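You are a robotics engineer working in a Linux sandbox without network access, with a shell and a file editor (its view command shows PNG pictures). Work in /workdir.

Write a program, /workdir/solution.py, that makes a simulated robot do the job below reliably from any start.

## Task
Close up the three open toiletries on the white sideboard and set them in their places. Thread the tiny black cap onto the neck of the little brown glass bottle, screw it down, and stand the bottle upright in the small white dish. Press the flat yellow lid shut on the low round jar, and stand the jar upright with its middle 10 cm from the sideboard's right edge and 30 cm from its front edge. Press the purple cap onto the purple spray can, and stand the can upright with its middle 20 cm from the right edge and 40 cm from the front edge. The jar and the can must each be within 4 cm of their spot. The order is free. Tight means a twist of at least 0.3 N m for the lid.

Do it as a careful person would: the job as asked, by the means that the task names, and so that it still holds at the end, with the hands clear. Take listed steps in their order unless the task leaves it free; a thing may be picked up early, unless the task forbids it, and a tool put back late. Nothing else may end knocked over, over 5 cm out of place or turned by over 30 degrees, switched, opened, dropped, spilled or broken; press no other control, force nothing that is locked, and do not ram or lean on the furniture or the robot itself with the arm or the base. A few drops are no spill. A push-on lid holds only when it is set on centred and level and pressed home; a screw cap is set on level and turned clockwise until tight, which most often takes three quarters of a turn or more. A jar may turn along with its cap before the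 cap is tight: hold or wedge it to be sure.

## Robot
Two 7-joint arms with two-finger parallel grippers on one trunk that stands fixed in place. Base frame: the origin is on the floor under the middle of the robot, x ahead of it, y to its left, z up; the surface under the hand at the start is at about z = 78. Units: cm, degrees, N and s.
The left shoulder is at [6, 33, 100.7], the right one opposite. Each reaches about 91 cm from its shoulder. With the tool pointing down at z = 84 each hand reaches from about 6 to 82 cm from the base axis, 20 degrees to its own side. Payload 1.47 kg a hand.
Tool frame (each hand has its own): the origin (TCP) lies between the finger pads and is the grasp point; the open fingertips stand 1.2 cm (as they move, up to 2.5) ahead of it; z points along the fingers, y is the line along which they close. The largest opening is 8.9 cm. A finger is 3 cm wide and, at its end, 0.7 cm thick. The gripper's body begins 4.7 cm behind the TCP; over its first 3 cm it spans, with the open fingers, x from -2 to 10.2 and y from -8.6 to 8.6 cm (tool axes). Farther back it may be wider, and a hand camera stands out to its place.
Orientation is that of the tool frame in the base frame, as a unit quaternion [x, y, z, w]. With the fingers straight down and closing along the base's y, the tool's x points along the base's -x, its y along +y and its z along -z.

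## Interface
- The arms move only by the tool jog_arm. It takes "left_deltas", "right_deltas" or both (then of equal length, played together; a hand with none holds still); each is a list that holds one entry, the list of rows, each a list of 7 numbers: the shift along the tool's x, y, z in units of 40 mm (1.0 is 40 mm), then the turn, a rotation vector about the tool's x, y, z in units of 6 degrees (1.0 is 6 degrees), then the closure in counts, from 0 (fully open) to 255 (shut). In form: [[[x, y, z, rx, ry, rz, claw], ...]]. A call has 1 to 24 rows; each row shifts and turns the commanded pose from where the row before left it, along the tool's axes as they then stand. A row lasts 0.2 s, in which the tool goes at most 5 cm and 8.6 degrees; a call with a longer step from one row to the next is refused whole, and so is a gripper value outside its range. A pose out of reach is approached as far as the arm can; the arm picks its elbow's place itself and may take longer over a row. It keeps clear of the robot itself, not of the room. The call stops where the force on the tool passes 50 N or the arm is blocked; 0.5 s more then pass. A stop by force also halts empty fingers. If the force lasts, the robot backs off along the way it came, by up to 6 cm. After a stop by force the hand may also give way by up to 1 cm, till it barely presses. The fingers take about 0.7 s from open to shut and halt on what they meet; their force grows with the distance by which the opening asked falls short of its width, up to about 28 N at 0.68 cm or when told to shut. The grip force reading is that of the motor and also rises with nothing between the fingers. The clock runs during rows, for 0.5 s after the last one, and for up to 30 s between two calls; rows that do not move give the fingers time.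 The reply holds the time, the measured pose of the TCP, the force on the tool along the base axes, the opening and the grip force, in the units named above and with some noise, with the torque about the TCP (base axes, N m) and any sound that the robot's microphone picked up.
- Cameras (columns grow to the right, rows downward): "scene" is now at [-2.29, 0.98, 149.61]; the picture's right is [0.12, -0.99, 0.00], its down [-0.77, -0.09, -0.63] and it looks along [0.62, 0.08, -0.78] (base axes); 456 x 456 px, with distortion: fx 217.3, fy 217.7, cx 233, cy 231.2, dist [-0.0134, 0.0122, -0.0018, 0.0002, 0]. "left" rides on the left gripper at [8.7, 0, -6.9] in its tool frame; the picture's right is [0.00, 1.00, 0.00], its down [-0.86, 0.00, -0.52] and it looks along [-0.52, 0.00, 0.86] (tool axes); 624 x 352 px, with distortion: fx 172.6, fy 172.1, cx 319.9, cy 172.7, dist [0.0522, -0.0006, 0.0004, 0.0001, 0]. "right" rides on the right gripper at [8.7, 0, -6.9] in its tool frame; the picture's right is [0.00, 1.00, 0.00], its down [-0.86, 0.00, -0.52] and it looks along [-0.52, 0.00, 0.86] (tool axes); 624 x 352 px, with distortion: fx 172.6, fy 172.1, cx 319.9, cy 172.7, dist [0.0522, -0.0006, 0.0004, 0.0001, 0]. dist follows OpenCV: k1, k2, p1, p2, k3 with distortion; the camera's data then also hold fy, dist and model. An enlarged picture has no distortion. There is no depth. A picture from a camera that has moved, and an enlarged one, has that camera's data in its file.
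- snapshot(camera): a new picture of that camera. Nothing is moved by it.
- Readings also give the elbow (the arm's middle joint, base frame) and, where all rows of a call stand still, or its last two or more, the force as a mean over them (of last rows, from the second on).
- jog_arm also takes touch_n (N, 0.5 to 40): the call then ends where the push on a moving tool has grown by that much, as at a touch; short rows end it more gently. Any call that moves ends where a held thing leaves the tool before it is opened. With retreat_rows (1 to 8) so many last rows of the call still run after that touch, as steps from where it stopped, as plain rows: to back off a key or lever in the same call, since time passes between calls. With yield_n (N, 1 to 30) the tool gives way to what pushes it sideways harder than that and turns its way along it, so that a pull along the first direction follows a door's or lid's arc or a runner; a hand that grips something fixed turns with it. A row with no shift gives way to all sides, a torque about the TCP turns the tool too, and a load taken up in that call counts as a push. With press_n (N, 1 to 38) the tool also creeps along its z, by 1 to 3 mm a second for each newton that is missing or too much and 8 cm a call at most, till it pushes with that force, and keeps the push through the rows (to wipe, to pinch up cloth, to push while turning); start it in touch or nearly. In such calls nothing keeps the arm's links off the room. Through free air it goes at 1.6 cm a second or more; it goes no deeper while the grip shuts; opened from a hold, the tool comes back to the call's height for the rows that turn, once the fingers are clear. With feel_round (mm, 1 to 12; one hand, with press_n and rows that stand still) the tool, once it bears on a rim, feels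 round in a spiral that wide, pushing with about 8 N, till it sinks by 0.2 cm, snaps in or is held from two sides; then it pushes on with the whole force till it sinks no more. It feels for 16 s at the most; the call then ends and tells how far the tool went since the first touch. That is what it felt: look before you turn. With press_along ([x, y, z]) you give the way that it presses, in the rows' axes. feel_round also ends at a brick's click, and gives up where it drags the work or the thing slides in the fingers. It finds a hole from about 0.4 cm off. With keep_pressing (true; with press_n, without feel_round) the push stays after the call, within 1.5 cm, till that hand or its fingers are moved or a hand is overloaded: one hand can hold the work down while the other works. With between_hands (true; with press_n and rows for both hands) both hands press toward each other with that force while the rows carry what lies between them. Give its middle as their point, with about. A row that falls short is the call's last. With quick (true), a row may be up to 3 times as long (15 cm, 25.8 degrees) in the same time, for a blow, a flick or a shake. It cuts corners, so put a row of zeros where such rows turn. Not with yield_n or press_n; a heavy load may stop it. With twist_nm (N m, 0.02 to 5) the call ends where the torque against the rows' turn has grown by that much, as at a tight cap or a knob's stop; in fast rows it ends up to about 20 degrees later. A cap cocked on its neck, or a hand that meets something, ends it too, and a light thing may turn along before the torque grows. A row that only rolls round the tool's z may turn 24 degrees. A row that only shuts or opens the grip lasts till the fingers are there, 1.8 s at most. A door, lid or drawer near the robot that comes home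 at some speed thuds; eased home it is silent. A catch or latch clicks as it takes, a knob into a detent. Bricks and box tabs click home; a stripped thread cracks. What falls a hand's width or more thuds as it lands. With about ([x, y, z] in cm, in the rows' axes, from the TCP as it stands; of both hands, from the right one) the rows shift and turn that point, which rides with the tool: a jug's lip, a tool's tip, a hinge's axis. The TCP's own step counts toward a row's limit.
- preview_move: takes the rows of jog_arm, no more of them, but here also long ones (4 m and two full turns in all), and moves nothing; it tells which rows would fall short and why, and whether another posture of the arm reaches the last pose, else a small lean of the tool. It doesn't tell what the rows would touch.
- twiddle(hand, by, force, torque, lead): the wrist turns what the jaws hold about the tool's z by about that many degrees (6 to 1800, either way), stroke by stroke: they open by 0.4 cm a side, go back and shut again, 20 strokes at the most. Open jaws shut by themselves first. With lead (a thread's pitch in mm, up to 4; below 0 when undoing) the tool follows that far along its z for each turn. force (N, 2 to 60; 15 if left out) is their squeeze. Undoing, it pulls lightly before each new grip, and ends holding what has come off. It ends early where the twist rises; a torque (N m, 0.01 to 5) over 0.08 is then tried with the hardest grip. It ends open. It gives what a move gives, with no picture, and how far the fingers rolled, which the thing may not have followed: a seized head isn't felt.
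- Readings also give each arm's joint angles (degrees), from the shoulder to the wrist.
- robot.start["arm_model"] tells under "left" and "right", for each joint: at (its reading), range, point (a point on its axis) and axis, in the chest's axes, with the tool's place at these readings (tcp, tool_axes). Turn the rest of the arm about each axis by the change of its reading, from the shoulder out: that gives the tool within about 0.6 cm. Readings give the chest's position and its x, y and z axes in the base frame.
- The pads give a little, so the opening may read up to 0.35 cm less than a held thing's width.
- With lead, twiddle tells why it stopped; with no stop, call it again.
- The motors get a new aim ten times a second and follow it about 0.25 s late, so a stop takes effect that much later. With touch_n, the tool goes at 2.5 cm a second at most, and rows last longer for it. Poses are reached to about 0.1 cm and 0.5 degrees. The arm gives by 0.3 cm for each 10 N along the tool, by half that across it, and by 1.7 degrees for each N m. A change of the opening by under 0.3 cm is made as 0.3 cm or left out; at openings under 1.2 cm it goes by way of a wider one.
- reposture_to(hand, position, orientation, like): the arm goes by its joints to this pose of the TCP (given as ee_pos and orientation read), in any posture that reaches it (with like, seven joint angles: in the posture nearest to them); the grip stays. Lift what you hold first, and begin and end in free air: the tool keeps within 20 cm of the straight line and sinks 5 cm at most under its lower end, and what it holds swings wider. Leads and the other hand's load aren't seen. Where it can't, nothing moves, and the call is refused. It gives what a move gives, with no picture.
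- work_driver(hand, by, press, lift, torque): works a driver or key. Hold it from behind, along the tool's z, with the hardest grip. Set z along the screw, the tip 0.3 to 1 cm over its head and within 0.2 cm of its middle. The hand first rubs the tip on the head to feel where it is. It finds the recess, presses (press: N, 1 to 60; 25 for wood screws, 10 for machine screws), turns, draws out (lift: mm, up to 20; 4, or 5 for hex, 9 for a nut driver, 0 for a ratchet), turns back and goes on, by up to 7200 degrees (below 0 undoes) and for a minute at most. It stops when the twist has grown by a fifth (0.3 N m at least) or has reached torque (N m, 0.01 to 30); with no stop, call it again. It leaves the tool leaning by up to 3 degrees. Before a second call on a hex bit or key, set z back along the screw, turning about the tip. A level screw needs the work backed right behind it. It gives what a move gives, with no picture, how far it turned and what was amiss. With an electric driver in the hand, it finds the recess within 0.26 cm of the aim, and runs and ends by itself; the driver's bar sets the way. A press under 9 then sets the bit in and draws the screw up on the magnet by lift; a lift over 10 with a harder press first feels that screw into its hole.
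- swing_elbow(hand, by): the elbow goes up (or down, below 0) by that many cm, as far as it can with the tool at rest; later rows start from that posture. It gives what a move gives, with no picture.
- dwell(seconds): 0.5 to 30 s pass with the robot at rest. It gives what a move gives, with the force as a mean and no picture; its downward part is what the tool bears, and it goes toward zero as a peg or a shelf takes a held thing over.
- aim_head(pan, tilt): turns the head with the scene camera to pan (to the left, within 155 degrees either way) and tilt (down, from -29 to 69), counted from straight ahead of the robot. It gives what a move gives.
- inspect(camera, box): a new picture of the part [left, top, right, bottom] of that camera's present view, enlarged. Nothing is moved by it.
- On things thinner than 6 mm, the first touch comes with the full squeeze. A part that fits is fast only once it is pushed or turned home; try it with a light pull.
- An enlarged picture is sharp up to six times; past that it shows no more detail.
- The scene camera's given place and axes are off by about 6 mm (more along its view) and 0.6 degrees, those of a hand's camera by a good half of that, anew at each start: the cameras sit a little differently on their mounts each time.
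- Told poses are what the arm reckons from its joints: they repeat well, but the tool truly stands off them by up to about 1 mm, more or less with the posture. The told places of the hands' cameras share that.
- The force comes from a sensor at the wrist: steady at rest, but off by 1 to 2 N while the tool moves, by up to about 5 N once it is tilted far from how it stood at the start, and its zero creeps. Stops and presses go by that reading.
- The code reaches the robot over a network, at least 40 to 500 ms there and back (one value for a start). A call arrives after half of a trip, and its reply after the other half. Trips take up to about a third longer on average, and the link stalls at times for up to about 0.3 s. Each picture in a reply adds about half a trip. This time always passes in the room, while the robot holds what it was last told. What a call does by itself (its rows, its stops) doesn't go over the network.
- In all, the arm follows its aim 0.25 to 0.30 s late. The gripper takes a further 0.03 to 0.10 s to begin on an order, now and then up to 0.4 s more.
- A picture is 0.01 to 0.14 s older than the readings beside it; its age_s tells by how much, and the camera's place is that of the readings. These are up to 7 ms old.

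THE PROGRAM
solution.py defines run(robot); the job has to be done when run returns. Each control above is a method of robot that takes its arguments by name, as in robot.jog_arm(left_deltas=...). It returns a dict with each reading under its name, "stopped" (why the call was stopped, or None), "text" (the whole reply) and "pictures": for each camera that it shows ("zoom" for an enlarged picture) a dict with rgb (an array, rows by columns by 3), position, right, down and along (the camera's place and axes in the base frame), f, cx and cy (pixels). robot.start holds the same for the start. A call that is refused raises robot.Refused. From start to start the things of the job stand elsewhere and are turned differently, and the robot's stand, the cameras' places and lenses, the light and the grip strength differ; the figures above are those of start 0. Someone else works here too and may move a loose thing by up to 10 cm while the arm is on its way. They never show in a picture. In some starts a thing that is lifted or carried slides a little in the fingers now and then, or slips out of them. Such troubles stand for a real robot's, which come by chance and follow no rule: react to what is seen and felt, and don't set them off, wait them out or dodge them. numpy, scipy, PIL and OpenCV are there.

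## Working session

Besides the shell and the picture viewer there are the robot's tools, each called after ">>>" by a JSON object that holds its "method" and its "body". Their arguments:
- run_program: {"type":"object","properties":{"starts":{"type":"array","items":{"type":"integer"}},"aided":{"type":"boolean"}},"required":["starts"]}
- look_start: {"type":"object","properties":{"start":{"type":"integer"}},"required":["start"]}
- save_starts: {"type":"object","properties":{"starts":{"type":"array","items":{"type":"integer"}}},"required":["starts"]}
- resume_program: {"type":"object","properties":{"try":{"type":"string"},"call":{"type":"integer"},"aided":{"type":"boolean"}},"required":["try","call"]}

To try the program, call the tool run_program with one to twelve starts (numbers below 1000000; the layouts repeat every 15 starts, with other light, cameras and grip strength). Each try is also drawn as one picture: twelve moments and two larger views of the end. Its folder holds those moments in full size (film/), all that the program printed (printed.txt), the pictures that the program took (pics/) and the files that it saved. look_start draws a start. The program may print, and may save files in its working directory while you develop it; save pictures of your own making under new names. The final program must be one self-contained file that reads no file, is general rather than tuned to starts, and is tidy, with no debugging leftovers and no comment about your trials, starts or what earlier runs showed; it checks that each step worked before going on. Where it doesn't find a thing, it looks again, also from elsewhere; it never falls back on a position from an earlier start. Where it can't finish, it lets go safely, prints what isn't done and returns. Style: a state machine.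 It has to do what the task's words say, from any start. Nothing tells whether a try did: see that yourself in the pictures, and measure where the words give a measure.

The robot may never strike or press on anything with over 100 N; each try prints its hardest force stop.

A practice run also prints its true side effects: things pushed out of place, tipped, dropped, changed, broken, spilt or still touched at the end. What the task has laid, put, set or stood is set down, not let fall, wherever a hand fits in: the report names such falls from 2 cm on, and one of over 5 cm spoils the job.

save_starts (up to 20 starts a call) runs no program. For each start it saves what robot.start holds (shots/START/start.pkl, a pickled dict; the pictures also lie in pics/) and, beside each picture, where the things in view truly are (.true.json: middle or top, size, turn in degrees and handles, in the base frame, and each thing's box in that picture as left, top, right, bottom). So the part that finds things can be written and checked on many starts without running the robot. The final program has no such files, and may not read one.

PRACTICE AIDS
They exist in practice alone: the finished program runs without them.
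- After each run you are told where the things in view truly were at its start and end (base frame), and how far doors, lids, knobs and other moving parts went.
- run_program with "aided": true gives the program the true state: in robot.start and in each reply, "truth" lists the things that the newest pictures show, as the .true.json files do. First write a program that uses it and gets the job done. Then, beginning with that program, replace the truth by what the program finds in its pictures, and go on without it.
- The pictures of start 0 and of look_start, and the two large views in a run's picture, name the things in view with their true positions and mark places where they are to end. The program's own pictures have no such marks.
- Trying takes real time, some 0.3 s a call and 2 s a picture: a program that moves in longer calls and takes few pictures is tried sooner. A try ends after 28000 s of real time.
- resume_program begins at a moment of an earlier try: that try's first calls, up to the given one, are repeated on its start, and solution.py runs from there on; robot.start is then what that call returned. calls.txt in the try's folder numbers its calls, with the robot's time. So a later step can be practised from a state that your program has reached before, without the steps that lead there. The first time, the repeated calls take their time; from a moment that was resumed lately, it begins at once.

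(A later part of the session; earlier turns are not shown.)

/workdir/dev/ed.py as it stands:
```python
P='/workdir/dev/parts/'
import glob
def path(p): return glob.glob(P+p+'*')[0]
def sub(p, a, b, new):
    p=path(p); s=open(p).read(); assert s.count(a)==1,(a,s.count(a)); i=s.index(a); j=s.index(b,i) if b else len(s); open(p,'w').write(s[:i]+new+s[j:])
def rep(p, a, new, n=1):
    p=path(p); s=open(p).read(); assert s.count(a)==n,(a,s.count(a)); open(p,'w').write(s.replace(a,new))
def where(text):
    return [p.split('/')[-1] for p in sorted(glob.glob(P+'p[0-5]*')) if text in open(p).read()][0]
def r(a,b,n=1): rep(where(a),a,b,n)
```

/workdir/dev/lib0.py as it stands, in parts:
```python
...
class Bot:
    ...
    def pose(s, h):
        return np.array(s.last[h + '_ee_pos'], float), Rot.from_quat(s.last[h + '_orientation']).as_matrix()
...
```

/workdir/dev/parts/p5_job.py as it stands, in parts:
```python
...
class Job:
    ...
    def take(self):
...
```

```bash
cd /workdir; cat dev/parts/p0_head.py dev/parts/p1_things.py dev/parts/p2_arm.py
```

```text
"""Closes the bottle, the jar and the spray can on the sideboard and stands them in their places.

A state machine (class Job) picks the next step that can be done, looks at the thing again just before
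touching it, and checks every step by sight, sound or feel.  Units: cm, degrees, N; base frame.
"""
import contextlib
import enum
import functools
import itertools
import math
from dataclasses import dataclass, replace

import cv2
import numpy as np
from scipy import optimize
from scipy.spatial.transform import Rotation

TOP = 78.0                  # height of the sideboard's top
TRAVEL_Z = TOP + 22.0       # an empty hand at this height clears everything on it
SPOTS = {"jar": (30.0, 10.0), "can": (40.0, 20.0)}      # from the front edge, from the right edge
LID_OF = {"jar": "yellow lid", "can": "purple cap", "bottle": "black cap"}
UPRIGHT, UPSIDE_DOWN = (0.0, 0.0, 1.0), (0.0, 0.0, -1.0)
UP = np.array(UPRIGHT)


class Trouble(Exception):
    """A step did not go as expected."""


# ---------------------------------------------------------------------------------------------- things

@dataclass(frozen=True)
class Shape:
    """A round thing standing upright."""
    radius: float
    height: float
    width: float            # between the pads, where it is gripped
    grip: float             # height of the fingertips over its foot when it is gripped from above

    def outline(self, foot, margin=0.0):
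        angles = np.linspace(0, 2 * np.pi, 16, endpoint=False)
        ring = (self.radius + margin) * np.stack([np.cos(angles), np.sin(angles), 0 * angles], 1)
        return foot + np.vstack([ring, ring + self.height * UP])

    @property
    def clear_of(self):
        """The shift that takes the open fingers from their grip to well over its top."""
        return (self.height - self.grip + 3.0) * UP

    def on_its_side(self):
        """The upright cylinder that encloses the thing when it lies."""
        return Shape(math.hypot(self.radius, self.height / 2), 2 * self.radius, self.width, 0.3)


SHAPES = {
    "yellow lid": Shape(3.6, 1.0, 7.2, 0.15),
    "purple cap": Shape(2.4, 4.3, 4.7, 1.0),
    "black cap": Shape(1.2, 1.8, 2.35, 0.25),
    "jar": Shape(3.2, 4.9, 6.4, 2.2),
    "can": Shape(2.4, 15.4, 4.8, 9.8),
    "bottle": Shape(1.6, 8.0, 3.15, 2.6),
    "dish": Shape(5.5, 2.4, 11.0, 0.0),
    "closed jar": Shape(3.6, 5.3, 7.2, 2.6),
    "closed can": Shape(2.4, 16.6, 4.8, 10.8),
    "closed bottle": Shape(1.6, 8.4, 3.15, 2.8),
}
SEAT = {"jar": 4.3, "can": 12.3, "bottle": 6.6}     # height of the lid's lower edge when it is home
DISH_FLOOR = 0.8


@dataclass(eq=False)
class Thing:
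    name: str
    xy: np.ndarray = None       # where its middle was last seen or put
    foot: float = TOP
    axis: tuple = UPRIGHT       # the way from its own foot to its top
    lost: bool = True
    doubtful: bool = False      # it may have toppled
    closed: bool = False        # of a container: its lid is on it,
    ajar: float = 0.0           # this far above its seat,
    fast: bool = False          # the lid is pressed home or screwed tight,
    placed: bool = False        # and it stands in its place
    setbacks: int = 0           # steps with it that went wrong
    barred: tuple = ()          # (arm, tilt) with which it cannot be carried from where it stands

    @property
    def kind(self):
        return "closed " + self.name if self.closed else self.name

    @property
    def upright(self):
        return self.axis[2] > 0.5

    @property
    def lying(self):
        return abs(self.axis[2]) < 0.5

    @property
    def bearing(self):
        """Where the top of a lying thing points."""
        return math.degrees(math.atan2(self.axis[1], self.axis[0]))

    @property
    def shape(self):
        return SHAPES[self.kind].on_its_side() if self.lying else SHAPES[self.kind]

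    @property
    def base(self):
        return np.array([*self.xy, self.foot])

    @property
    def middle(self):
        return self.base + self.shape.height / 2 * UP


def level(bearing):
    """The axis of a thing that lies with its top toward this bearing."""
    return math.cos(math.radians(bearing)), math.sin(math.radians(bearing)), 0.0


def separate(things):
    """All things but the lids that are on their containers."""
    used = [lid for name, lid in LID_OF.items() if things[name].closed]
    return [thing for name, thing in things.items() if name not in used]


@dataclass
class Board:
    """The sideboard's top."""
    corner: np.ndarray          # the front right one
    inward: np.ndarray          # from the front edge to the back
    depth: float = 66.0

    @property
    def axes(self):
        return np.array([self.inward, [-self.inward[1], self.inward[0]]])

    def spot(self, from_front, from_right):
        return self.corner + np.array([from_front, from_right]) @ self.axes

    def local(self, xy):
        return (np.asarray(xy) - self.corner) @ self.axes.T


# ------------------------------------------------------------------------------------------------ arms

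FULL_OPENING = 8.87
SHUT = 255


@dataclass(frozen=True)
class Pose:
    """A tool pose: fingers down, leant by tilt about their closing line, then turned by yaw about z."""
    pos: np.ndarray
    yaw: float
    tilt: float = 0.0

    @property
    def axes(self):
        cy, sy, ct, st = (f(math.radians(a)) for a in (self.yaw, self.tilt) for f in (math.cos, math.sin))
        return np.array([[-cy * ct, -sy, cy * st], [-sy * ct, cy, sy * st], [-st, 0.0, -ct]])

    def moved(self, shift):
        return replace(self, pos=self.pos + shift)

    def at_height(self, z):
        return replace(self, pos=np.array([*self.pos[:2], z]))

    def bringing(self, held_at, point):
        """The pose, turned like this one, that brings held_at (in tool axes) to the point."""
        return replace(self, pos=point - self.axes @ held_at)

    def rows_to(self, other, step, turn):
        """How many rows of this step and turn lead to the other pose."""
        swing = math.hypot(other.yaw - self.yaw, other.tilt - self.tilt)
        return max(np.linalg.norm(other.pos - self.pos) / step, swing / turn)

    def toward(self, other, share):
        return Pose(*(a + (b - a) * share for a, b in
                      ((self.pos, other.pos), (self.yaw, other.yaw), (self.tilt, other.tilt))))


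def tip_reach(opening):
    """How far the fingertips stand ahead of the TCP."""
    return float(np.interp(opening, [0, 1.9, 3.3, 4.7, 6.1, 7.5, 8.87], [2.45, 2.54, 2.48, 2.36, 2.09, 1.73, 1.21]))


def box_points(xs, ys, zs):
    grid = [np.linspace(a, b, max(2, math.ceil((b - a) / 1.5) + 1)) for a, b in (xs, ys, zs)]
    points = np.array(list(itertools.product(*grid)))
    return points[np.any((points == points.min(0)) | (points == points.max(0)), axis=1)]


PALM = box_points((-2.4, 2.4), (-5.4, 5.4), (-8.0, -4.8))
HAND_BODY = np.vstack([box_points((-2.9, 2.9), (-5.4, 5.4), (-8.0, -4.6)),
                       box_points((-3.8, 3.8), (-5.2, 5.2), (-14.5, -9.5)),
                       box_points((-3.8, 3.8), (-4.5, 4.5), (-28.0, -16.0))[::3],
                       box_points((-5.4, -4.0), (-2.0, 2.0), (-11.6, -7.4)),
                       box_points((7.4, 11.1), (-1.4, 1.4), (-9.4, -5.8)),
                       box_points((4.5, 6.5), (-0.5, 0.5), (-11.0, -9.0))])


@functools.cache
def finger_points(opening):
    inner, tip, knee = opening / 2, tip_reach(opening), 5.6 + 0.34 * opening
    finger = np.vstack([box_points((-1.5, 1.5), (inner, inner + 0.7), (tip - 1.3, tip)),
                        box_points((-1.5, 1.5), (inner, inner + 1.5), (tip - 5.5, tip - 1.3)),
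                        [(x, inner + 1.5 + s * (knee - inner - 1.5), tip - 3.3 - s * 3.6)
                         for x in (-1.2, 1.2) for s in (0.33, 0.67, 1.0)]])
    return finger, finger * [1, -1, 1]


class Link:
    """The robot, with its newest readings and the sounds heard since they were last cleared."""

    def __init__(self, robot):
        self.robot = robot
        self.reading = robot.start
        self.heard = ""

    def call(self, control, **arguments):
        try:
            reply = getattr(self.robot, control)(**arguments)
        except self.robot.Refused as refusal:
            raise Trouble(f"{control} was refused: {refusal}") from None
        if "left_ee_pos" in reply:
            self.reading = reply
        self.heard += " " + str(reply.get("heard", ""))
        return reply


class Arm:
    """One arm.  Keeps the pose last commanded, since jog_arm takes steps from there."""

    WRIST_BACK, WRIST_OFFSET, LONGEST = 24.7, 7.6, 64.0
    WOUND_UP = 85.0             # beyond this angle the first joint tends to run on into its stop

    def __init__(self, link, side):
        self.link, self.side = link, side
        self.sign = 1 if side == "left" else -1
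        start = link.robot.start
        self.shoulder = np.array(start["chest position"]) + start["arm_model"][side]["point"][0]
        self.claw = 0
        self.held = None            # the Thing in the fingers
        self.held_at = None         # the middle of its foot and
        self.held_way = None        # its axis, both in tool axes,
        self.held_tilt = 0.0        # and the tilt at which that foot is level
        self.aim_pos, self.aim_axes = self.measured()
        self.pose = Pose(self.aim_pos, 0.0)
        self.adopt_reading()
        spin = self.read("joint angles")[6] + 180
        self.pose = replace(self.pose, yaw=self.pose.yaw + 360 * round(
            (self.bearing(self.aim_pos) + self.sign * spin - self.pose.yaw) / 360))

    def read(self, name):
        return self.link.reading[f"{self.side}_{name}"]

    def measured(self):
        return np.array(self.read("ee_pos"), float), Rotation.from_quat(self.read("orientation")).as_matrix()

    def solids(self):
        """The fingers and the palm, each as a cloud of points."""
        pos, axes = self.measured()
        return [pos + part @ axes.T for part in (*finger_points(round(self.read("opening") + 0.4, 1)), PALM)]

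    def held_foot(self):
        pos, axes = self.measured()
        return pos + axes @ self.held_at

    def held_axis(self):
        x, y, z = self.pose.axes @ self.held_way
        return level(math.degrees(math.atan2(y, x))) if abs(z) < 0.5 else UPRIGHT if z > 0 else UPSIDE_DOWN

    def adopt_reading(self):
        """Takes the measured pose for the commanded one, as the robot does after a stop."""
        self.aim_pos, self.aim_axes = self.measured()
        axes = self.aim_axes
        yaw = math.degrees(math.atan2(-axes[0, 1], axes[1, 1]))
        yaw += 360 * round((self.pose.yaw - yaw) / 360)
        self.pose = Pose(self.aim_pos, yaw, math.degrees(math.atan2(-axes[2, 0], -axes[2, 2])))

    def bearing(self, pos):
        return math.degrees(math.atan2(pos[1] - self.shoulder[1], pos[0] - self.shoulder[0]))

    def pose_at(self, pos, spin, tilt=0.0):
        """The pose whose last joint is spin degrees from where the camera faces the arm's own shoulder."""
        return Pose(np.array(pos, float), self.bearing(pos) + self.sign * spin, tilt)

    def wrist(self, pose):
        """Where the forearm ends when the tool has this pose."""
        along = pose.axes[:, 2]
        back = pose.pos - self.WRIST_BACK * along
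        inward = self.shoulder - back - (self.shoulder - back) @ along * along
        return back + self.WRIST_OFFSET * inward / np.linalg.norm(inward)

    def stretch(self, pose):
        return float(np.linalg.norm(self.wrist(pose) - self.shoulder))

    def reaches(self, pose):
        """With the hand leant far, an arm that is folded tight swings its elbow out and runs into a stop."""
        return (24.0 if pose.tilt > -30.0 else 30.0) < self.stretch(pose) < self.LONGEST

    def within_reach(self, pose):
        """The pose, drawn toward the shoulder as far as it has to be."""
        while self.stretch(pose) > self.LONGEST - 2.0:
            pose = pose.moved(0.02 * (self.shoulder - pose.pos) * [1, 1, 0])
        return pose

    def high_over(self, pose):
        return self.within_reach(pose.at_height(max(pose.pos[2], TRAVEL_Z)))

    def could_follow(self, *path):
        """Whether the arm, from its present posture, would get through all these poses."""
        poses = [last.toward(pose, share) for last, pose in zip((self.pose, *path), path) for share in (0.5, 1.0)]
        reply = self.link.call("preview_move", **{f"{self.side}_deltas": [self.rows_through(poses)]})
        return "fall short" not in reply["text"] and abs(self.read("joint angles")[0]) < self.WOUND_UP

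    def jog(self, rows, **options):
        return self.link.call("jog_arm", **{f"{self.side}_deltas": [rows]}, **options)

    def move(self, *path, step=4.0, turn=8.0, patience=12, **options):
        """Goes through the poses in straight lines.  True if a stop that was asked for ended the move.

        Where the arm falls short it goes on slowly, which gives the elbow time to find another place."""
        poses = []
        for last, pose in zip((self.pose, *path), path):
            count = math.ceil(last.rows_to(pose, step, turn) - 1e-3)
            poses += [last.toward(pose, (i + 1) / count) for i in range(count)]
        for first in range(0, len(poses), 24):
            part = poses[first:first + 24]
            reply = self.jog(self.rows_through(part), **options)
            self.pose, self.aim_pos, self.aim_axes = part[-1], part[-1].pos, part[-1].axes
            stopped, astray = reply["stopped"], self.astray()
            if stopped or astray or "out of reach" in reply["text"]:
                self.pose = part[len(part) // 2]
                self.adopt_reading()
            self.check_hold()
            if stopped and "asked" in stopped:
                return True
            if stopped or astray and not patience:
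                raise Trouble(f"the {self.side} arm did not get there: {stopped or 'it fell short'}")
            if astray:
                nearest = first + int(np.argmin([self.pose.rows_to(pose, step, turn) for pose in part]))
                return self.move(*poses[nearest:], step=min(step, 0.6), turn=2.0, patience=patience - 1, **options)
        return False

    def rows_through(self, poses):
        rows, pos, axes = [], self.aim_pos, self.aim_axes
        for pose in poses:
            spin = Rotation.from_matrix(axes.T @ pose.axes).as_rotvec(degrees=True)
            rows.append([*(axes.T @ (pose.pos - pos) / 4.0).tolist(), *(spin / 6.0).tolist(), self.claw])
            pos, axes = pose.pos, pose.axes
        return rows

    def astray(self):
        """Whether the tool is farther from its commanded pose than the arm gives under its load."""
        pos, axes = self.measured()
        return (np.linalg.norm(pos - self.aim_pos) > 1.0 + 0.05 * np.linalg.norm(self.read("wrist_force"))
                or math.degrees(Rotation.from_matrix(axes.T @ self.aim_axes).magnitude())
                > 4.0 + 2.0 * np.linalg.norm(self.read("ft_torque")))

    def settle(self, pose):
        """Goes to a pose in free air, and makes up for what it missed."""
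        self.move(pose, step=2.0)
        if np.linalg.norm(self.measured()[0] - pose.pos) > 0.05:
            self.adopt_reading()
            self.move(pose)

    def rise(self, by):
        self.move(self.pose.moved(by * UP), step=2.0)

    def feel_round(self, force):
        self.jog([[0.0] * 6 + [self.claw]] * 3, press_n=force, feel_round=3)
        self.adopt_reading()
        self.check_hold()

    def load(self):
        """The downward force on the tool at rest; only its changes mean anything."""
        self.jog([[0.0] * 6 + [self.claw]] * 5)
        return -self.read("mean force")[2]

    def set_claw(self, claw):
        self.claw = claw
        self.jog([[0.0] * 6 + [claw]])

    def open_to(self, opening):
        self.held = None
        self.set_claw(int(np.clip(round(SHUT * (1 - opening / FULL_OPENING)), 0, SHUT)))

    def grip(self, thing):
        self.set_claw(SHUT)
        if abs(self.read("opening") - thing.shape.width) > 0.35:
            raise Trouble(f"the fingers closed to {self.read('opening')} cm on the {thing.name}")
        self.note_held(thing, thing.base)

    def note_held(self, thing, foot):
        """The pads centre the thing between them and bring it into line."""
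        pos, axes = self.measured()
        self.held_at, self.held_way = np.array([foot - pos, thing.axis]) @ axes * [1, 0, 1]
        self.held, self.held_tilt = thing, self.pose.tilt

    def check_hold(self):
        if self.held and self.read("opening") < self.held.shape.width / 2:
            thing, self.held = self.held, None
            thing.xy, thing.lost, thing.doubtful = self.held_foot()[:2], True, True
            raise Trouble(f"the {thing.name} left the fingers")

    def travel(self, goal):
        """Up, across and down.  The hand turns at the end that is nearer its shoulder."""
        here, there = self.high_over(self.pose), self.high_over(goal)
        nearer = np.linalg.norm(here.pos - self.shoulder) < np.linalg.norm(there.pos - self.shoulder)
        middle = here.toward(there, 0.3 if nearer else 0.7)
        turned = there if nearer else here
        self.move(here, replace(turned, pos=middle.pos), there)
        if abs(self.read("joint angles")[2]) > 40.0:
            self.straighten()
        self.move(there, goal)

    def park(self):
        """Goes out of the way, and into the plain posture if the elbow has wandered."""
        rest = self.pose_at(self.shoulder + [27.0, 6.0 * self.sign, 10.0], 180.0, self.held_tilt if self.held else 0.0)
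        rest = rest.moved(self.WRIST_BACK * rest.axes[:, 2] * [1, 1, 0])
        if np.linalg.norm(self.pose.pos - rest.pos) > 2:
            self.travel(rest)
        if np.abs(self.read("joint angles")[2:5:2]).max() > 15.0:
            self.straighten()

    def straighten(self):
        """Well above the things, an arm with an empty hand goes into the plain posture: elbow up, wrist untwisted."""
        if not self.held:
            self.move(self.within_reach(self.pose.at_height(max(self.pose.pos[2], TRAVEL_Z + 6.0))))
            bearing, bend = self.bearing(self.pose.pos), self.read("joint angles")[3]
            spin = self.sign * (self.pose.yaw - bearing)
            plain = [-self.sign * bearing, 0.0, 0.0, bend, 0.0, 60.0 + 1.5 * self.pose.tilt, spin - 180.0]
            with contextlib.suppress(Trouble):
                self.reposture(self.pose, plain)

    def reposture(self, pose, joints):
        self.link.call("reposture_to", hand=self.side, position=pose.pos.tolist(), like=joints,
                       orientation=Rotation.from_matrix(pose.axes).as_quat().tolist())
        self.pose = pose
        self.adopt_reading()

    def raise_elbow(self):
        if self.read("elbow")[2] < self.shoulder[2] + 12.0:
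            self.link.call("swing_elbow", hand=self.side, by=20.0)
```

```bash
cd /workdir; cat dev/parts/p4_plan.py; cat dev/parts/p7_debug.py; cat dev/parts/i5*.py
```

```text
# -------------------------------------------------------------------------------------------- planning

HOLD_YAW, HOLD_TILT, HOLD_HEIGHT, HOLD_AHEAD = 90.0, -80.0, 4.5, 1.2    # the hand that steadies the bottle
HOLD_POSTURE = [15.0, 25.0, 0.0, 120.0, 95.0, 80.0, -150.0]             # its joints, with the elbow high
SCREW_YAW, SCREW_STROKE = -268.0, 56.0      # the screwing hand keeps its flat side to that hand's camera
WAITING = {"jar": (-5.5, 2.0), "can": (-4.0, 1.5), "bottle": (10.0, -4.0)}      # of a lid: aside, over the rim


def gap_to(points, cylinders, enough=3.0):
    """The least distance from the points to upright cylinders (rows of x, y, radius, top), up to enough."""
    low, high = points.min(0) - enough, points.max(0) + enough
    x, y, radius, top = cylinders.T
    near = (x + radius > low[0]) & (x - radius < high[0]) & (y + radius > low[1]) & (y - radius < high[1])
    x, y, radius, top = cylinders[near & (top > low[2])].T
    points = points[points[:, 2] < top.max(initial=0.0) + enough]
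    aside = np.hypot(points[:, :1] - x, points[:, 1:2] - y) - radius
    return float(np.maximum(aside, points[:, 2:] - top).min(initial=enough))


@contextlib.contextmanager
def supposing(thing, **changes):
    """Lets a plan be tried with the thing somewhere else."""
    truly = {name: getattr(thing, name) for name in changes}
    vars(thing).update(changes)
    try:
        yield
    finally:
        vars(thing).update(truly)


def opening_for(thing):
    return min(FULL_OPENING, thing.shape.width + 2.4)


def grip_pose(arm, thing, xy, foot, spin, tilt):
    """The tool pose that has the thing between the middles of the pads."""
    tip = tip_reach(thing.shape.width)
    pose = arm.pose_at([*xy, foot + thing.shape.grip + 1.5], spin, tilt)
    return pose.moved(-(tip - 1.5) * pose.axes[:, 2])


def holding_pose(xy):
    pose = Pose(np.array([*xy, TOP + HOLD_HEIGHT]), HOLD_YAW, HOLD_TILT)
    return pose.moved(-HOLD_AHEAD * pose.axes[:, 2] * [1, 1, 0])


@dataclass
class Step:
    """A thing is taken up and set down, or put on its container; or a lid that is on is made fast."""
    thing: Thing
    arm: Arm
    take: Pose
    put: Pose
    target: np.ndarray          # where the thing's foot is to go
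    onto: Thing = None          # the container that is to be closed; the thing itself if its lid is on
    turn_to: float = None       # the tilt to which the hand turns a toppled thing before it sets it down

    def goal(self, held_at):
        """Where the carrying ends: over the target, or beside the container, so that this is in view."""
        if not self.onto:
            return self.put.bringing(held_at, self.target + (3.0 if self.target[2] == TOP else 5.0) * UP)
        aside, over = WAITING[self.onto.name]
        rim = self.onto.base + self.onto.shape.height * UP
        return self.put.bringing(held_at, rim + over * UP + aside * self.put.axes[:, 0])


class Planner:
    """Chooses hands, grips, spots and routes that keep clear of everything else."""

    LEAST_GAP, GOOD_GAP = 0.8, 2.5
    SPINS = range(45, 316, 15)
    TILTS = (0.0, -15.0, -25.0, -35.0, -45.0, -55.0, -62.0)
    QUARTER_TURNS = ((25.0, -65.0), (-65.0, 25.0))      # from tilt to tilt

    def __init__(self, arms, things, board, clutter):
        self.arms, self.things, self.board, self.clutter = arms, things, board, clutter
        self.dish, self.leans = things["dish"], {}
        self.containers = [things[name] for name in ("can", "jar", "bottle")]
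        for thing in things.values():
            in_dish = not (thing.lost or self.dish.lost) and 0 < np.linalg.norm(thing.xy - self.dish.xy) < 3.0
            thing.foot = TOP + DISH_FLOOR * in_dish
        for container in self.containers:
            place = self.place_of(container)
            container.placed = (container.fast and container.upright and not container.lost and place is not None and
                                np.linalg.norm(container.xy - place[:2]) < (2.8 if container.name in SPOTS else 1.8))

    def cylinders(self, *but):
        rows = [[*t.xy, t.shape.radius, t.foot + t.shape.height] for t in separate(self.things)
                if not t.lost and t not in but]
        return np.vstack([np.reshape(rows, (-1, 4)), self.clutter])

    def hand_gap(self, arm, pose, opening, cylinders):
        """The room round the hand and the forearm at this pose."""
        hand = pose.pos + np.vstack([HAND_BODY, *finger_points(opening)]) @ pose.axes.T
        to_wall = self.board.depth - self.board.local(hand[:, :2])[:, 0].max()
        wrist = arm.wrist(pose)
        forearm = wrist + np.linspace(0, 0.6, 12)[:, None] * (arm.shoulder - wrist)
        return min(gap_to(hand, cylinders), gap_to(forearm, cylinders, 9.0) - 6.0, to_wall)

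    def room_at(self, xy, thing, *but):
        radius = thing.shape.radius
        return gap_to(np.array([[*xy, TOP]]), self.cylinders(thing, *but), radius + 5.0) - radius

    def best_pose(self, arm, thing, poses, *but):
        """(merit, pose) of the best of these poses, given by their spins, for holding the thing; or None."""
        cylinders = self.cylinders(thing, *but)
        liked = (180, 240, 120)[thing.setbacks % 3]     # after a setback, the hand comes from another side
        found = []
        for spin, pose in poses.items():
            over = pose.moved(thing.shape.clear_of)
            if arm.reaches(pose) and arm.reaches(over) and (arm, pose.tilt) not in thing.barred:
                gap = self.hand_gap(arm, pose, opening_for(thing), cylinders)
                strain = max(arm.stretch(pose), arm.stretch(over), 60.0) - 60.0
                twist = abs(spin - liked) * (1 + (pose.tilt / 40) ** 2)
                if gap >= self.LEAST_GAP:
                    found.append((min(gap, self.GOOD_GAP) - twist / 200 - strain / 4, pose))
        return max(found, key=lambda f: f[0], default=None)

    def best_grip(self, arm, thing, xy, foot, tilt, *but):
        poses = {spin: grip_pose(arm, thing, xy, foot, spin, tilt) for spin in self.SPINS}
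        return self.best_pose(arm, thing, poses, *but)

    def toppled_grip(self, arm, thing, tilt, from_top):
        """(merit, pose) for taking a toppled thing by its middle, leant toward its top or its foot; or None."""
        lean = math.radians(abs(tilt))
        depth = min((thing.shape.height / 2 - 0.2 - 1.5 * math.sin(lean)) / math.cos(lean), 1.5)
        if depth <= 0 or lean > 0.7 and SHAPES[thing.kind].height > 12.0:       # the palm would meet a long thing
            return None
        yaw = thing.bearing + (180.0 if (tilt > 0) == from_top else 0.0)
        in_line = np.clip(arm.sign * (yaw - arm.bearing(thing.xy)) % 360, 20.0, 340.0)      # as the wrist allows
        held_at = np.array([0.0, 0.0, tip_reach(thing.shape.width) - depth])
        poses = {spin: arm.pose_at(thing.middle, spin, tilt).bringing(held_at, thing.middle)
                 for spin in ([in_line] if thing.lying else self.SPINS)}
        return self.best_pose(arm, thing, poses)

    def turning_steps(self, arm, thing, take, tilt, spins):
        """Steps that carry a toppled thing to a spot where the hand has room to swing to this tilt."""
        cylinders, held_at = self.cylinders(thing), (thing.middle - take.pos) @ take.axes
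        for spin, xy in itertools.product(spins, self.free_spots(thing)):
            middle = np.array([*xy, thing.middle[2]])
            swing = [arm.pose_at(middle, spin, lean).bringing(held_at, middle)
                     for lean in np.linspace(take.tilt, tilt, 4)]
            if all(arm.reaches(pose) and arm.reaches(pose.moved(6.0 * UP))
                   and self.hand_gap(arm, pose, opening_for(thing), cylinders) > 2.0 for pose in swing):
                yield Step(thing, arm, take, swing[0], np.array([*xy, TOP]), turn_to=tilt)

    def turn_over(self, thing):
        """The step that gives a toppled thing a quarter turn, from its top onto its side or onto its foot; or None."""
        found = []
        for arm, (first, last) in itertools.product(self.arms, self.QUARTER_TURNS):
            take = self.toppled_grip(arm, thing, first, True)
            steps = self.turning_steps(arm, thing, take[1], last, (180, 210, 150, 240, 120)) if take else []
            step = next(filter(self.passable, steps), None)
            if step:
                found.append((take[0] + first / 100 - abs(step.put.yaw - step.take.yaw) / 200, step))
        return max(found, key=lambda f: f[0], default=(0, None))[1]

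    def lies_handy(self, thing, merit):
        """Whether a hand can take the lying thing so as to stand it up."""
        grips = [self.toppled_grip(arm, thing, self.QUARTER_TURNS[0][0], True) for arm in self.arms]
        return any(grip and grip[0] > merit for grip in grips)

    def fetch(self, thing):
        """The step that lays a lying thing where and how it is handy, or None."""
        if not thing.lying or self.lies_handy(thing, 1.0):
            return None
        for tilt, arm, from_top in itertools.product(self.TILTS[:4], self.arms, (False, True)):
            take = self.toppled_grip(arm, thing, tilt, from_top)
            for step in self.turning_steps(arm, thing, take[1], tilt, (120, 240, 90, 270)) if take else []:
                axis = level(thing.bearing + step.put.yaw - step.take.yaw)
                with supposing(thing, xy=step.target[:2], axis=axis, barred=()):
                    handy = self.lies_handy(thing, 1.5)
                if handy and self.passable(step):
                    return replace(step, turn_to=None)
        return None

    def transfer(self, thing, target, *but, onto=None, arms=None):
        """The best step that takes the thing to the target, or None."""
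        found = []
        for arm in arms or self.arms:
            for tilt in (0.0,) if onto else self.TILTS:
                put = self.best_grip(arm, thing, target[:2], target[2], tilt, *but)
                take = put and self.best_grip(arm, thing, thing.xy, thing.foot, tilt)
                if take:
                    found.append((take[0] + put[0] + tilt / 30 - arm.stretch(put[1]) / 100,
                                  Step(thing, arm, take[1], put[1], np.array(target), onto)))
        return max(found, key=lambda f: f[0], default=(0, None))[1]

    def close(self, container):
        """The step that puts the lid on, or makes it fast where it is on already; or None."""
        lid = self.things[LID_OF[container.name]]
        seat = container.base + SEAT[container.name] * UP
        if lid.lost and not container.closed:
            return None
        if container.name != "bottle" and container.closed:
            step = self.transfer(replace(lid, xy=container.xy, foot=seat[2]), seat, container, onto=container)
            return step and replace(step, thing=container)
        if container.name != "bottle":
            return self.transfer(lid, seat, container, onto=container)
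        if not self.can_screw_at(container.xy):
            return None
        right = self.arms[1]
        put = replace(grip_pose(right, lid, container.xy, seat[2], 0.0, 0.0), yaw=SCREW_YAW)
        if container.closed:
            return Step(container, right, put, put, container.base, container)
        step = self.transfer(lid, seat, container, onto=container, arms=[right])
        return step and replace(step, put=put)

    def can_screw_at(self, xy):
        """Whether both hands have room at a bottle standing here."""
        bottle, cap = self.things["bottle"], self.things["black cap"]
        from_front = self.board.local(xy)[0]
        if not (42.0 <= xy[0] <= 58.0 and -10.0 <= xy[1] <= 10.0 and from_front > 6.0):
            return False
        left, right = self.arms
        others = self.cylinders(bottle, cap)
        hold = holding_pose(xy)
        forearm = hold.pos + box_points((-14.0, 4.0), (18.0, 34.0), (5.0, 8.0))
        screws = [Pose(np.array([*xy, TOP + 9.0]), SCREW_YAW + s * SCREW_STROKE) for s in (-0.5, 0.0, 0.5)]
        return min(gap_to(forearm, others), self.hand_gap(left, hold, opening_for(bottle), others),
                   *(self.hand_gap(right, pose, 3.5, others) for pose in screws)) > 1.5

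    def place_of(self, container):
        if container.name in SPOTS:
            return np.array([*self.board.spot(*SPOTS[container.name]), TOP])
        return None if self.dish.lost else self.dish.base + DISH_FLOOR * UP

    def place(self, container):
        """The step that stands the container in its place, or None."""
        target = self.place_of(container)
        if container.name not in SPOTS:
            free = target is not None and self.room_at(target[:2], container, self.dish) > 1.0
            return self.transfer(container, target, self.dish) if free else None
        for shift in ((0, 0), (-1.5, 0), (0, -1.5), (0, 1.5), (1.5, 0)):
            xy = target[:2] + shift
            free = self.room_at(xy, container) > 1.0 and not self.blocks_others(container, xy)
            step = free and self.transfer(container, np.array([*xy, TOP]))
            if step:
                return step
        return None

    def blocks_others(self, container, xy):
        """Whether the container, standing here, would be in the way of a hand that places or takes another thing."""
        loose = [t for t in separate(self.things) if not (t is container or t.placed or t.lost or t is self.dish)]
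        stops = [(replace(c, closed=True), self.place_of(c)) for c in self.containers if c in loose]
        for thing, foot in stops + [(t, t.base) for t in loose]:
            if foot is not None:
                with supposing(container, xy=xy):
                    lean = self.least_lean(thing, foot, container)
                if lean > (35.0 if thing.name in LID_OF else 0.0) and lean > self.least_lean(thing, foot):
                    return True
        return False

    def least_lean(self, thing, foot, *staying):
        """How far a hand has to lean to hold the thing here, when only these and the placed things stand about."""
        case = (thing.kind, *foot, *(tuple(t.xy) for t in staying))
        if case not in self.leans:
            gone = [t for t in self.things.values() if not (t.placed or t in staying)]
            self.leans[case] = next((-tilt for tilt, arm in itertools.product(self.TILTS, self.arms)
                                     if self.best_grip(arm, thing, foot[:2], foot[2], tilt, *gone)), 90.0)
        return self.leans[case]

    def free_spots(self, thing):
        """Where the thing could stand for a while, the near and roomy spots first."""
        places = [self.board.spot(*spot) for name, spot in SPOTS.items() if name != thing.name]
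        spots = [self.board.spot(a, b) for a in np.arange(9.0, 40.0, 3.0) for b in np.arange(12.0, 64.0, 3.0)]
        spots = [xy for xy in spots
                 if self.room_at(xy, thing) > 1.5 and min(np.linalg.norm(xy - place) for place in places) > 12.0]
        return sorted(spots, key=lambda xy: np.linalg.norm(xy - thing.xy) - 6 * self.room_at(xy, thing))

    def shift(self, thing, useful):
        """A step that takes the thing to a free spot for which useful() then holds, or None."""
        home = thing.xy
        for xy in self.free_spots(thing) if self.transfer(thing, thing.base) else []:
            with supposing(thing, xy=xy, barred=()):
                good = np.linalg.norm(xy - home) > 2.0 and useful()
            step = good and self.passable(self.transfer(thing, [*xy, TOP]))
            if step:
                return step
        return None

    def put_down(self, arm):
        """The step that frees a hand of what it holds."""
        for xy in self.free_spots(arm.held):
            put = self.best_grip(arm, arm.held, xy, TOP, arm.pose.tilt)
            step = put and Step(arm.held, arm, arm.pose, put[1], np.array([*xy, TOP]))
            if step and self.route(step, arm.pose, arm.held_at):
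                return step
        raise Trouble(f"there is no room to put the {arm.held.name} down")

    def passable(self, step):
        """The step if there is a way to carry its thing, else None."""
        return step if step and self.whole_way(step) else None

    def whole_way(self, step):
        """The poses of the hand from the grip till it is clear of the thing again, or None."""
        if step.onto is step.thing:
            return [step.take]
        held_at = (step.thing.base - step.take.pos) @ step.take.axes
        legs = self.route(step, step.take, held_at)
        end = step.put.bringing(held_at, step.target)
        end = end if step.turn_to is None else replace(end, tilt=step.turn_to)
        return legs and [step.take, *itertools.chain(*legs), end, end.moved(step.thing.shape.clear_of)]

    def advance(self, container):
        for thing in (container, self.things[LID_OF[container.name]])[:1 if container.closed else 2]:
            if not (thing.upright or thing.lost):
                return self.turn_over(thing) or self.fetch(thing)
        return self.passable(self.place(container) if container.fast else self.close(container))

    def next_step(self, pending):
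        """The next thing to do for one of these containers, else a move that makes room for it, else None."""
        for container in pending:
            step = self.advance(container)
            if step:
                return step
        loose = [t for t in separate(self.things) if not (t.lost or t.placed or t is self.dish)
                 and t.upright and t.closed == t.fast]
        for container in pending:
            own = (container.name, LID_OF[container.name])
            for thing in sorted(loose, key=lambda t: (t.name not in own, t.name not in LID_OF)):
                step = self.shift(thing, lambda: self.advance(container))
                if step:
                    return step
        for container, other in itertools.product(pending, loose):      # the first of two such moves
            if container in loose and other is not container and not self.advance_without(container, other):
                step = self.shift(container, lambda: self.advance_without(container, other))
                if step:
                    return step
        return None

    def advance_without(self, container, other):
        with supposing(other, lost=True):
            return self.advance(container)

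    def views(self, arm, thing, spin):
        """Poses from which to look at the thing: high up on either side of it, and as low as there is room."""
        over = arm.pose_at([*thing.xy, TRAVEL_Z], spin)
        aside = 12.0 * arm.pose_at(over.pos, 0.0).axes[:, 1]
        poses = [arm.within_reach(arm.pose_at(over.pos + side * aside, spin)) for side in (-1, 1)]
        for z in TOP + np.array([6.0, 9.0, 13.0, 22.0]):
            low = arm.within_reach(over).at_height(z)
            if self.hand_gap(arm, low, FULL_OPENING, self.cylinders()) > 2.0:
                break
        return [*poses, low]

    def route(self, step, start, held_at):
        """Three legs (up, across, onto the goal) that carry the thing as low as there is room for, or None."""
        arm, thing, goal = step.arm, step.thing, step.goal(held_at)
        cylinders = self.cylinders(thing)
        spread = cylinders + [0, 0, thing.shape.radius + 0.7, 0.0 if thing.name in LID_OF.values() else 2.5]
        below = (start.axes @ held_at)[2]
        back = (start.pos - goal.pos) * [1, 1, 0]
        distance = max(np.linalg.norm(back), 1e-6)
        across = np.cross(back, UP) / distance
        margin = min(4.0, *(self.board.local((p.pos + p.axes @ held_at)[:2]).min() - 0.5 for p in (start, goal)))

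        def clear(a, b):
            count = 2 + int(max(np.linalg.norm(b.pos - a.pos) / 2, abs(b.yaw - a.yaw) / 10))
            for share in np.linspace(0, 1, count):
                pose = a.toward(b, share)
                foot = pose.pos + pose.axes @ held_at
                if (self.board.local(foot[:2]).min() < margin or not arm.reaches(pose)
                        or gap_to(foot[None], spread) < 0.3
                        or self.hand_gap(arm, pose, thing.shape.width, cylinders) < self.LEAST_GAP):
                    return False
            return True

        for height in (3.0, 6.5, 9.5, 18.0):
            z = max(max(TOP + height, thing.foot + 2.5) - below, min(start.pos[2], TRAVEL_Z))
            lifted, over = start.at_height(z), goal.at_height(max(z, goal.pos[2]))
            for short in (0.0, 3.0, 6.0, 9.0, 12.0):
                near = goal.at_height(z).moved(back * min(short / distance, 1.0))
                risen = near.at_height(over.pos[2])
                if not (clear(near, risen) and clear(risen, over)):
                    continue
                for aside in (0, 5, -5, 10, -10, 16, -16):
                    middle = lifted.toward(near, 0.5).moved(across * aside)
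                    for via in (middle, replace(middle, yaw=lifted.yaw), replace(middle, yaw=near.yaw)):
                        if clear(lifted, via) and clear(via, near):
                            return [lifted], [via, near], [risen, over, goal]
        return None



import pickle
_T = {}
def _truth(rep):
    for t in rep.get('truth', []):
        if 'size' not in t: continue
        n = t['name']
        if n == 'lid':
            s = sorted(t['size']); n = 'yellow lid' if s[-1] > 6.5 else 'purple cap' if s[-1] > 4 else 'black cap'
        else: n = n.split()[-1]
        _T[n] = t
_call2 = Link.call
_last = [None]
def _keep(self, control, **arguments):
    reply = _call2(self, control, **arguments); _truth(reply)
    if control == 'inspect':
        d = dict(reply['pictures']['zoom']); d['cam'] = arguments['camera']; d['truth'] = dict(_T); d['read'] = {k: v for k, v in self.reading.items() if k not in ('pictures', 'truth', 'arm_model', 'text')}
        _last[0] = d
    return reply
Link.call = _keep
_fit = [None]
_refine = Picture.refine
def _ref(self, *a, **k):
    r = _refine(self, *a, **k); _fit[0] = r if _fit[0] is None or r[0] > _fit[0][0] else _fit[0]; return r
Picture.refine = _ref
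def _wrap(name, tell):
    inner = getattr(Eyes, name)
    def outer(self, *a, **k):
        _fit[0] = None; out = None
        try:
            out = inner(self, *a, **k); return out
        finally:
            tag = tell(self, out, *a)
            if tag and _last[0] is not None:
                cam = self.head if _last[0]['cam'] == 'scene' else [c for r, c in self.hands.items() if r.side == _last[0]['cam']][0]
                _last[0].update(error=cam.error.copy(), white=cam.white, things={n: dict(vars(t)) for n, t in self.things.items()}, held={r.side: (r.held.name, r.held_at) for r in self.hands if r.held})
                pickle.dump(_last[0], open(f"{_count[0]:03d}_{tag}.pkl".replace(' ', ''), 'wb'))
    setattr(Eyes, name, outer)
def _err(t): return (t.xy - _T[t.name]['centre'][:2]).round(2) if t.name in _T and t.xy is not None else ''
def _sight(self, out, arm, thing, reach, part=None):
    note('sight', arm.side, part or thing.kind, reach, 'fit %.2f' % _fit[0][0], _fit[0][1][:2].round(2), 'LOST' if thing.lost else '', _err(thing)); return f'sight{reach}_{part or thing.kind}'
def _search(self, out, picture, thing, middles, arm=None):
    note('search', arm.side if arm else 'head', thing.kind, len(middles), 'fit %.2f' % _fit[0][0], _fit[0][1][:2].round(2), 'LOST' if thing.lost else '', _err(thing))
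def _watch(self, out, arm):
    note('watch', arm.held.kind, out); return f'watch_{arm.held.kind}'
_wrap('bearing_of_lid', lambda self, out, arm, reach: _sight(self, out, arm, self.things['yellow lid'], reach)); _wrap('sight', _sight); _wrap('search', _search); _wrap('watch_held', _watch)
def _glance(self, out, arm, thing):
    note('glance', arm.side, 'fit %.2f' % _fit[0][0], _fit[0][1][:2].round(2), _err(thing)); return 'glance_dish'
_wrap('glance', _glance)
_pics = []
_cu = Eyes.close_up
def _cu2(self, arm, thing, reach):
    p = _cu(self, arm, thing, reach); d = _last[0]
    d.update(error=self.hands[arm].error.copy(), white=self.hands[arm].white, things={n: dict(vars(t)) for n, t in self.things.items()}); p.d = d; return p
Eyes.close_up = _cu2
_fp = Eyes.find_pose
def _fp2(self, thing, pictures):
    _fit[0] = None
    for i, p in enumerate(pictures): pickle.dump(dict(p.d, hidden=p.hidden > 0), open(f"{_count[0]:03d}_exam{i}_{thing.kind}.pkl".replace(' ', ''), 'wb'))
    _fp(self, thing, pictures); t = _T.get(thing.name, {})
    note('pose', thing.kind, 'fit %.2f' % _fit[0][0], np.round(thing.axis, 2), _err(thing), 'LOST' if thing.lost else '', 'true', t.get('tilt'), t.get('yaw'))
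Eyes.find_pose = _fp2
_wrap('survey', lambda self, out: 'scene'); _wrap('look_out', lambda self, out, *a: 'lookout')
_wrap('calibrate_hand', lambda self, out, arm, s: note('mount', arm.side, self.hands[arm].error.round(2)))
_load = Arm.load
def _ld(self):
    v = _load(self); note('load', v); return v
Arm.load = _ld
def _state(name):
    inner = getattr(Job, name)
    def outer(self):
        s = self.step
        note('STATE', name, self.link.reading['time_s'], (s.thing.kind, s.arm.side, s.take.tilt, s.target.round(1).tolist(), 'h %.2f' % self.lid_height(), 'turned %.0f' % self.turned) if s and name not in ('survey', 'choose') else '')
        try: return inner(self)
        except Trouble as t:
            note('TROUBLE', t); raise
    setattr(Job, name, outer)
for _s in State: _state(_s.name.lower())
# experiment: topple things on purpose, and let the program put them right
_todo = [("black cap", "lay"), ("black cap", "invert"), ("purple cap", "lay"), ("purple cap", "invert"), ("all", "doubt")]
_seen = set()
_ch = Job.choose
Job.MOST_STEPS = 100
def _ch2(self):
    self.plan()
    if any(a.held for a in self.arms) or self.doubted(): return _ch(self)
    for n in LID_OF:
        if self.things[n].fast and n not in _seen:
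            _seen.add(n); _todo.append((n, "doubt"))
            if n != "jar": _todo.append((n, "fell"))
    while _todo:
        name, how = _todo.pop(0)
        if how == "doubt":
            for t in self.things.values(): t.doubtful = name in (t.name, "all")
            return _ch(self)
        thing = self.things[name]
        if thing.lost: continue
        if how == "fell":
            step = None
            for xy in self.planner.free_spots(thing):
                if self.planner.room_at(xy, thing) > 4.9 and np.min(np.linalg.norm(self.planner.cylinders(thing)[:, :2] - xy, axis=1)) > 14 and 45 < xy[0] < 62:
                    step = self.planner.passable(self.planner.transfer(thing, [*xy, TOP]))
                    if step and step.take.tilt == 0: step.turn_to = -50.0; break
                    step = None
        else:
            if how == "invert":
                if not thing.lying: continue
                thing.axis = level(thing.bearing + 180)
            step = self.planner.turn_over(thing)
        self.step = step
        note('TOPPLE', name, how, step and (step.arm.side, step.take, step.put))
        if step:
            self.clear_for(step.arm); return State.APPROACH
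    return _ch(self)
Job.choose = _ch2
# experiment: topple things on purpose with the quarter turn
_todo = [("purple cap",0),("black cap",0),("purple cap",0),("black cap",0),("bottle",0),("can",0),("bottle",0),("can",0),("stop",0)]
_ch = Job.choose
def _ch2(self):
    self.plan()
    if any(a.held for a in self.arms) or self.doubted(): return _ch(self)
    while _todo:
        name, how = _todo.pop(0)
        if name == "stop": return None
        thing = self.things[name]
        if how == "up":
            if not _T[name]['tilt']: continue
        self.step = step = self.planner.turn_over(thing)
        note('TOPPLE', name, how, step and (step.arm.side, step.take, step.put))
        if step:
            self.clear_for(step.arm); return State.APPROACH
    return _ch(self)
Job.choose = _ch2
```

```bash
cd /workdir/dev; cat > e30.py <<'EOF'
from ed import *
r("thing.barred += ((arm, step.take.tilt),)", "thing.barred += ((arm.side, step.take.tilt),)")
r("(arm, pose.tilt) not in thing.barred", "(arm.side, pose.tilt) not in thing.barred")
r("# (arm, tilt) with which it cannot be carried from where it stands", "# the (hand, tilt) with which it cannot be carried from where it stands")
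EOF
python e30.py; ls parts; sed -n 2270,2320p ../runs/050_start3/log.txt | cut -c1-260
```

```text
i1.py
i2.py
i3.py
i4.py
i5.py
i5a.py
i6.py
i7.py
i8.py
p0_head.py
p1_things.py
p2_arm.py
p3a_vision.py
p3b_looks.py
p3c_eyes.py
p4_plan.py
p5_job.py
p6_debug.py
p7_debug.py
x1.py
x2.py
x3.py
x4.py
x5.py
x6.py
x_base.py
#764 inspect {'camera': 'left', 'box': [262, 133, 378, 233]}
@ pose closed bottle fit 0.39 [-0.87  0.5   0.  ] [-0.1   0.19]  true 96 -111.0
@ STATE choose 1606.6 
#765 jog_arm {'left_deltas': '18 rows sum [20.14, -15.65, -10.69, 0.0, 0.0, 95.66] claw 0'}
    {'stopped': None, 'time_s': 1613.3, 'ee_pos': [32.95, 38.88, 110.8], 'wrist_force': [0.2, 0.4, -0.2], 'ft_torque': [-0.05, 0.03, 0.01], 'opening': 8.87, 'grip_force': 0.0, 'joint angles': [36.8, -47.2, -28.4, 125.8, -20.6, 97.2, 26.5]}
    left joints allow a turn about the tool's z of: [270.0, -270.0]
#766 reposture_to {'hand': 'left', 'position': [32.99, 39.01, 110.69], 'like': [-12.528807709151511, 0.0, 0.0, 125.8, 0.0, 60.0, 0.0], 'orientation': [0.9940289382568177, 0.10911677189150915, -0.0, 0.0]}
    {'stopped': None, 'time_s': 1615.4, 'ee_pos': [33.04, 39.0, 110.64], 'wrist_force': [0.2, 0.4, -0.7], 'ft_torque': [-0.08, 0.02, 0.02], 'opening': 8.87, 'grip_force': 0.0, 'joint angles': [-12.0, -38.2, -0.2, 127.2, -0.3, 91.0, 0.4]}
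@ STATE approach 1615.4 ('closed bottle', 'right', -65.0, [51.4, 1.0, 78.0], 'h 30.05', 'turned 268')
#767 jog_arm {'right_deltas': '1 rows sum [0.0, 0.0, 0.0, 0.0, 0.0, 0.0] claw 95'}
    {'stopped': None, 'time_s': 1616.6, 'ee_pos': [33.01, -39.01, 110.66], 'wrist_force': [-0.1, -0.4, -0.3], 'mean force': [-0.02, -0.27, -0.34], 'ft_torque': [0.07, -0.02, 0.0], 'opening': 5.58, 'grip_force': 0.0, 'joint angles': [-12.0, -38.2, -0.3, 127.2, 
    right joints allow a turn about the tool's z of: [270.0, -270.0]
#768 jog_arm {'right_deltas': '19 rows sum [-8.73, -51.98, 2.54, -8.94, 65.11, 14.08] claw 95'}
    {'stopped': None, 'time_s': 1621.3, 'ee_pos': [54.43, 8.65, 99.86], 'wrist_force': [-1.8, -2.6, -0.2], 'ft_torque': [0.15, -0.15, 0.43], 'opening': 5.58, 'grip_force': 0.1, 'joint angles': [-69.8, -69.7, 96.6, 91.7, 6.3, 52.2, 78.5]}
    right joints allow a turn about the tool's z of: [120.0, -280.0]
#769 jog_arm {'right_deltas': '2 rows sum [5.44, 0.0, -2.54, 0.0, 0.0, 0.0] claw 95'}
    {'stopped': None, 'time_s': 1622.5, 'ee_pos': [54.38, 8.69, 105.9], 'wrist_force': [-2.0, -2.4, 0.2], 'ft_torque': [0.19, -0.13, 0.43], 'opening': 5.58, 'grip_force': 0.0, 'joint angles': [-70.3, -65.8, 93.1, 87.6, 4.9, 56.5, 74.4]}
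    right joints allow a turn about the tool's z of: [120.0, -280.0]
#770 reposture_to {'hand': 'right', 'position': [54.42380232050109, 8.672264768570102, 106.0], 'like': [40.70178312513507, 0.0, 0.0, 87.6, 0.0, -37.5, np.float64(70.70178312513508)], 'orientation': [0.8146535791819436, -0.2182857686529255, 0.5189915681571986, 
    {'stopped': None, 'time_s': 1626.7, 'ee_pos': [54.44, 8.67, 105.98], 'wrist_force': [-1.5, -2.4, 0.0], 'ft_torque': [0.17, -0.1, 0.38], 'opening': 5.58, 'grip_force': 0.0, 'joint angles': [95.0, 36.5, -50.2, 85.7, -41.2, 65.4, 100.0]}
#771 jog_arm {'right_deltas': '2 rows sum [-5.42, 0.01, 2.53, -0.09, 0.29, 0.03] claw 95'}
    {'stopped': None, 'time_s': 1627.9, 'ee_pos': [54.45, 8.64, 99.96], 'wrist_force': [-1.7, -1.9, 0.2], 'ft_torque': [0.14, -0.08, 0.34], 'opening': 5.58, 'grip_force': 0.1, 'joint angles': [94.5, 40.3, -48.9, 89.8, -41.7, 61.2, 106.4]}
    right joints allow a turn about the tool's z of: [120.0, -290.0]
#772 inspect {'camera': 'right', 'box': [250, 193, 390, 352]}
@ sight right closed bottle 3.0 fit 0.48 [56.15  7.74]  [-0.35  0.21]
#773 jog_arm {'right_deltas': '4 rows sum [-12.32, 0.11, 5.49, 0.0, 0.0, 0.0] claw 95'}
    {'stopped': None, 'time_s': 1629.9, 'ee_pos': [54.25, 8.55, 86.53], 'wrist_force': [-1.8, -2.1, 0.3], 'ft_torque': [0.17, -0.1, 0.37], 'opening': 5.58, 'grip_force': 0.0, 'joint angles': [91.5, 52.3, -44.6, 92.3, -40.7, 53.3, 117.8]}
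    right joints allow a turn about the tool's z of: [110.0, -300.0]
#774 inspect {'camera': 'right', 'box': [247, 172, 389, 320]}
@ sight right closed bottle 0.9 fit 0.50 [56.2   7.61]  [-0.22  0.34]
#775 jog_arm {'right_deltas': '1 rows sum [0.02, -0.18, 0.05, 0.0, 0.0, 0.0] claw 95'}
    {'stopped': None, 'time_s': 1631.3, 'ee_pos': [54.36, 8.73, 86.49], 'wrist_force': [-1.5, -2.4, 0.1], 'ft_torque': [0.17, -0.1, 0.39], 'opening': 5.58, 'grip_force': 0.1, 'joint angles': [91.2, 52.5, -44.4, 91.9, -40.6, 53.3, 117.6]}
    right joints allow a turn about the tool's z of: [110.0, -300.0]
#776 jog_arm {'right_deltas': '1 rows sum [-0.02, -0.05, -0.09, 0.02, -0.12, -0.1] claw 95'}
    {'stopped': None, 'time_s': 1632.3, 'ee_pos': [54.34, 8.84, 86.48], 'wrist_force': [-1.9, -2.6, 0.1], 'ft_torque': [0.18, -0.13, 0.43], 'opening': 5.58, 'grip_force': 0.1, 'joint angles': [91.1, 52.6, -44.3, 91.6, -40.5, 53.5, 117.5]}
    right joints allow a turn about the tool's z of: [110.0, -300.0]
@ STATE rehearse 1632.3 ('closed bottle', 'right', -65.0, [51.4, 1.0, 78.0], 'h 5.87', 'turned 268')
#777 preview_move {'right_deltas': '18 rows sum [-8.52, 8.99, -5.34, 60.53, -90.0, -28.23] claw 95'}
    {'stopped': None}
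    right hand would fall short: row 16, 17, 18 (row 16: joint 6 at its end (1 is at the shoulder); short by 0.7 cm and 19.0 degrees; another posture of the arm reaches the last pose)
@ STATE survey 1632.3 
#778 jog_arm {'right_deltas': '23 rows sum [21.78, 52.08, -7.79, 8.9, -64.99, -13.98] claw 95'}
    {'stopped': None, 'time_s': 1638.0, 'ee_pos': [32.9, -38.81, 110.84], 'wrist_force': [-0.3, -0.5, -0.4], 'ft_torque': [0.08, -0.04, 0.0], 'opening': 5.58, 'grip_force': 0.1, 'joint angles': [95.2, -81.6, -33.4, 119.9, -45.8, 130.1, 68.7]}
    right joints allow a turn about the tool's z of: [270.0, -180.0]
#779 reposture_to {'hand': 'right', 'position': [32.99, -38.99, 110.69], 'like': [-12.528807709151511, 0.0, 0.0, 119.9, 0.0, 60.0, np.float64(0.0)], 'orientation': [0.9940289382568177, -0.10911677189150915, -0.0, 0.0]}
    {'stopped': None, 'time_s': 1641.1, 'ee_pos': [32.99, -38.95, 110.64], 'wrist_force': [0.1, 0.0, -0.6], 'ft_torque': [0.0, 0.03, 0.0], 'opening': 5.58, 'grip_force': 0.0, 'joint angles': [-12.1, -38.3, 0.0, 127.2, -0.3, 91.2, 0.4]}
#780 inspect {'camera': 'scene', 'box': [122, 165, 343, 284]}
@ search head closed can 1 fit 0.51 [ 79.5  -14.79]  [-0.1   0.11]
@ search head closed bottle 1 fit 0.46 [56.26  7.51]  [-0.22  0.34]
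@ search head closed jar 1 fit 0.55 [ 69.64 -24.85]  [-0.06  0.07]
@ search head dish 1 fit 0.55 [76.92 -4.19]  [0.07 0.11]
```

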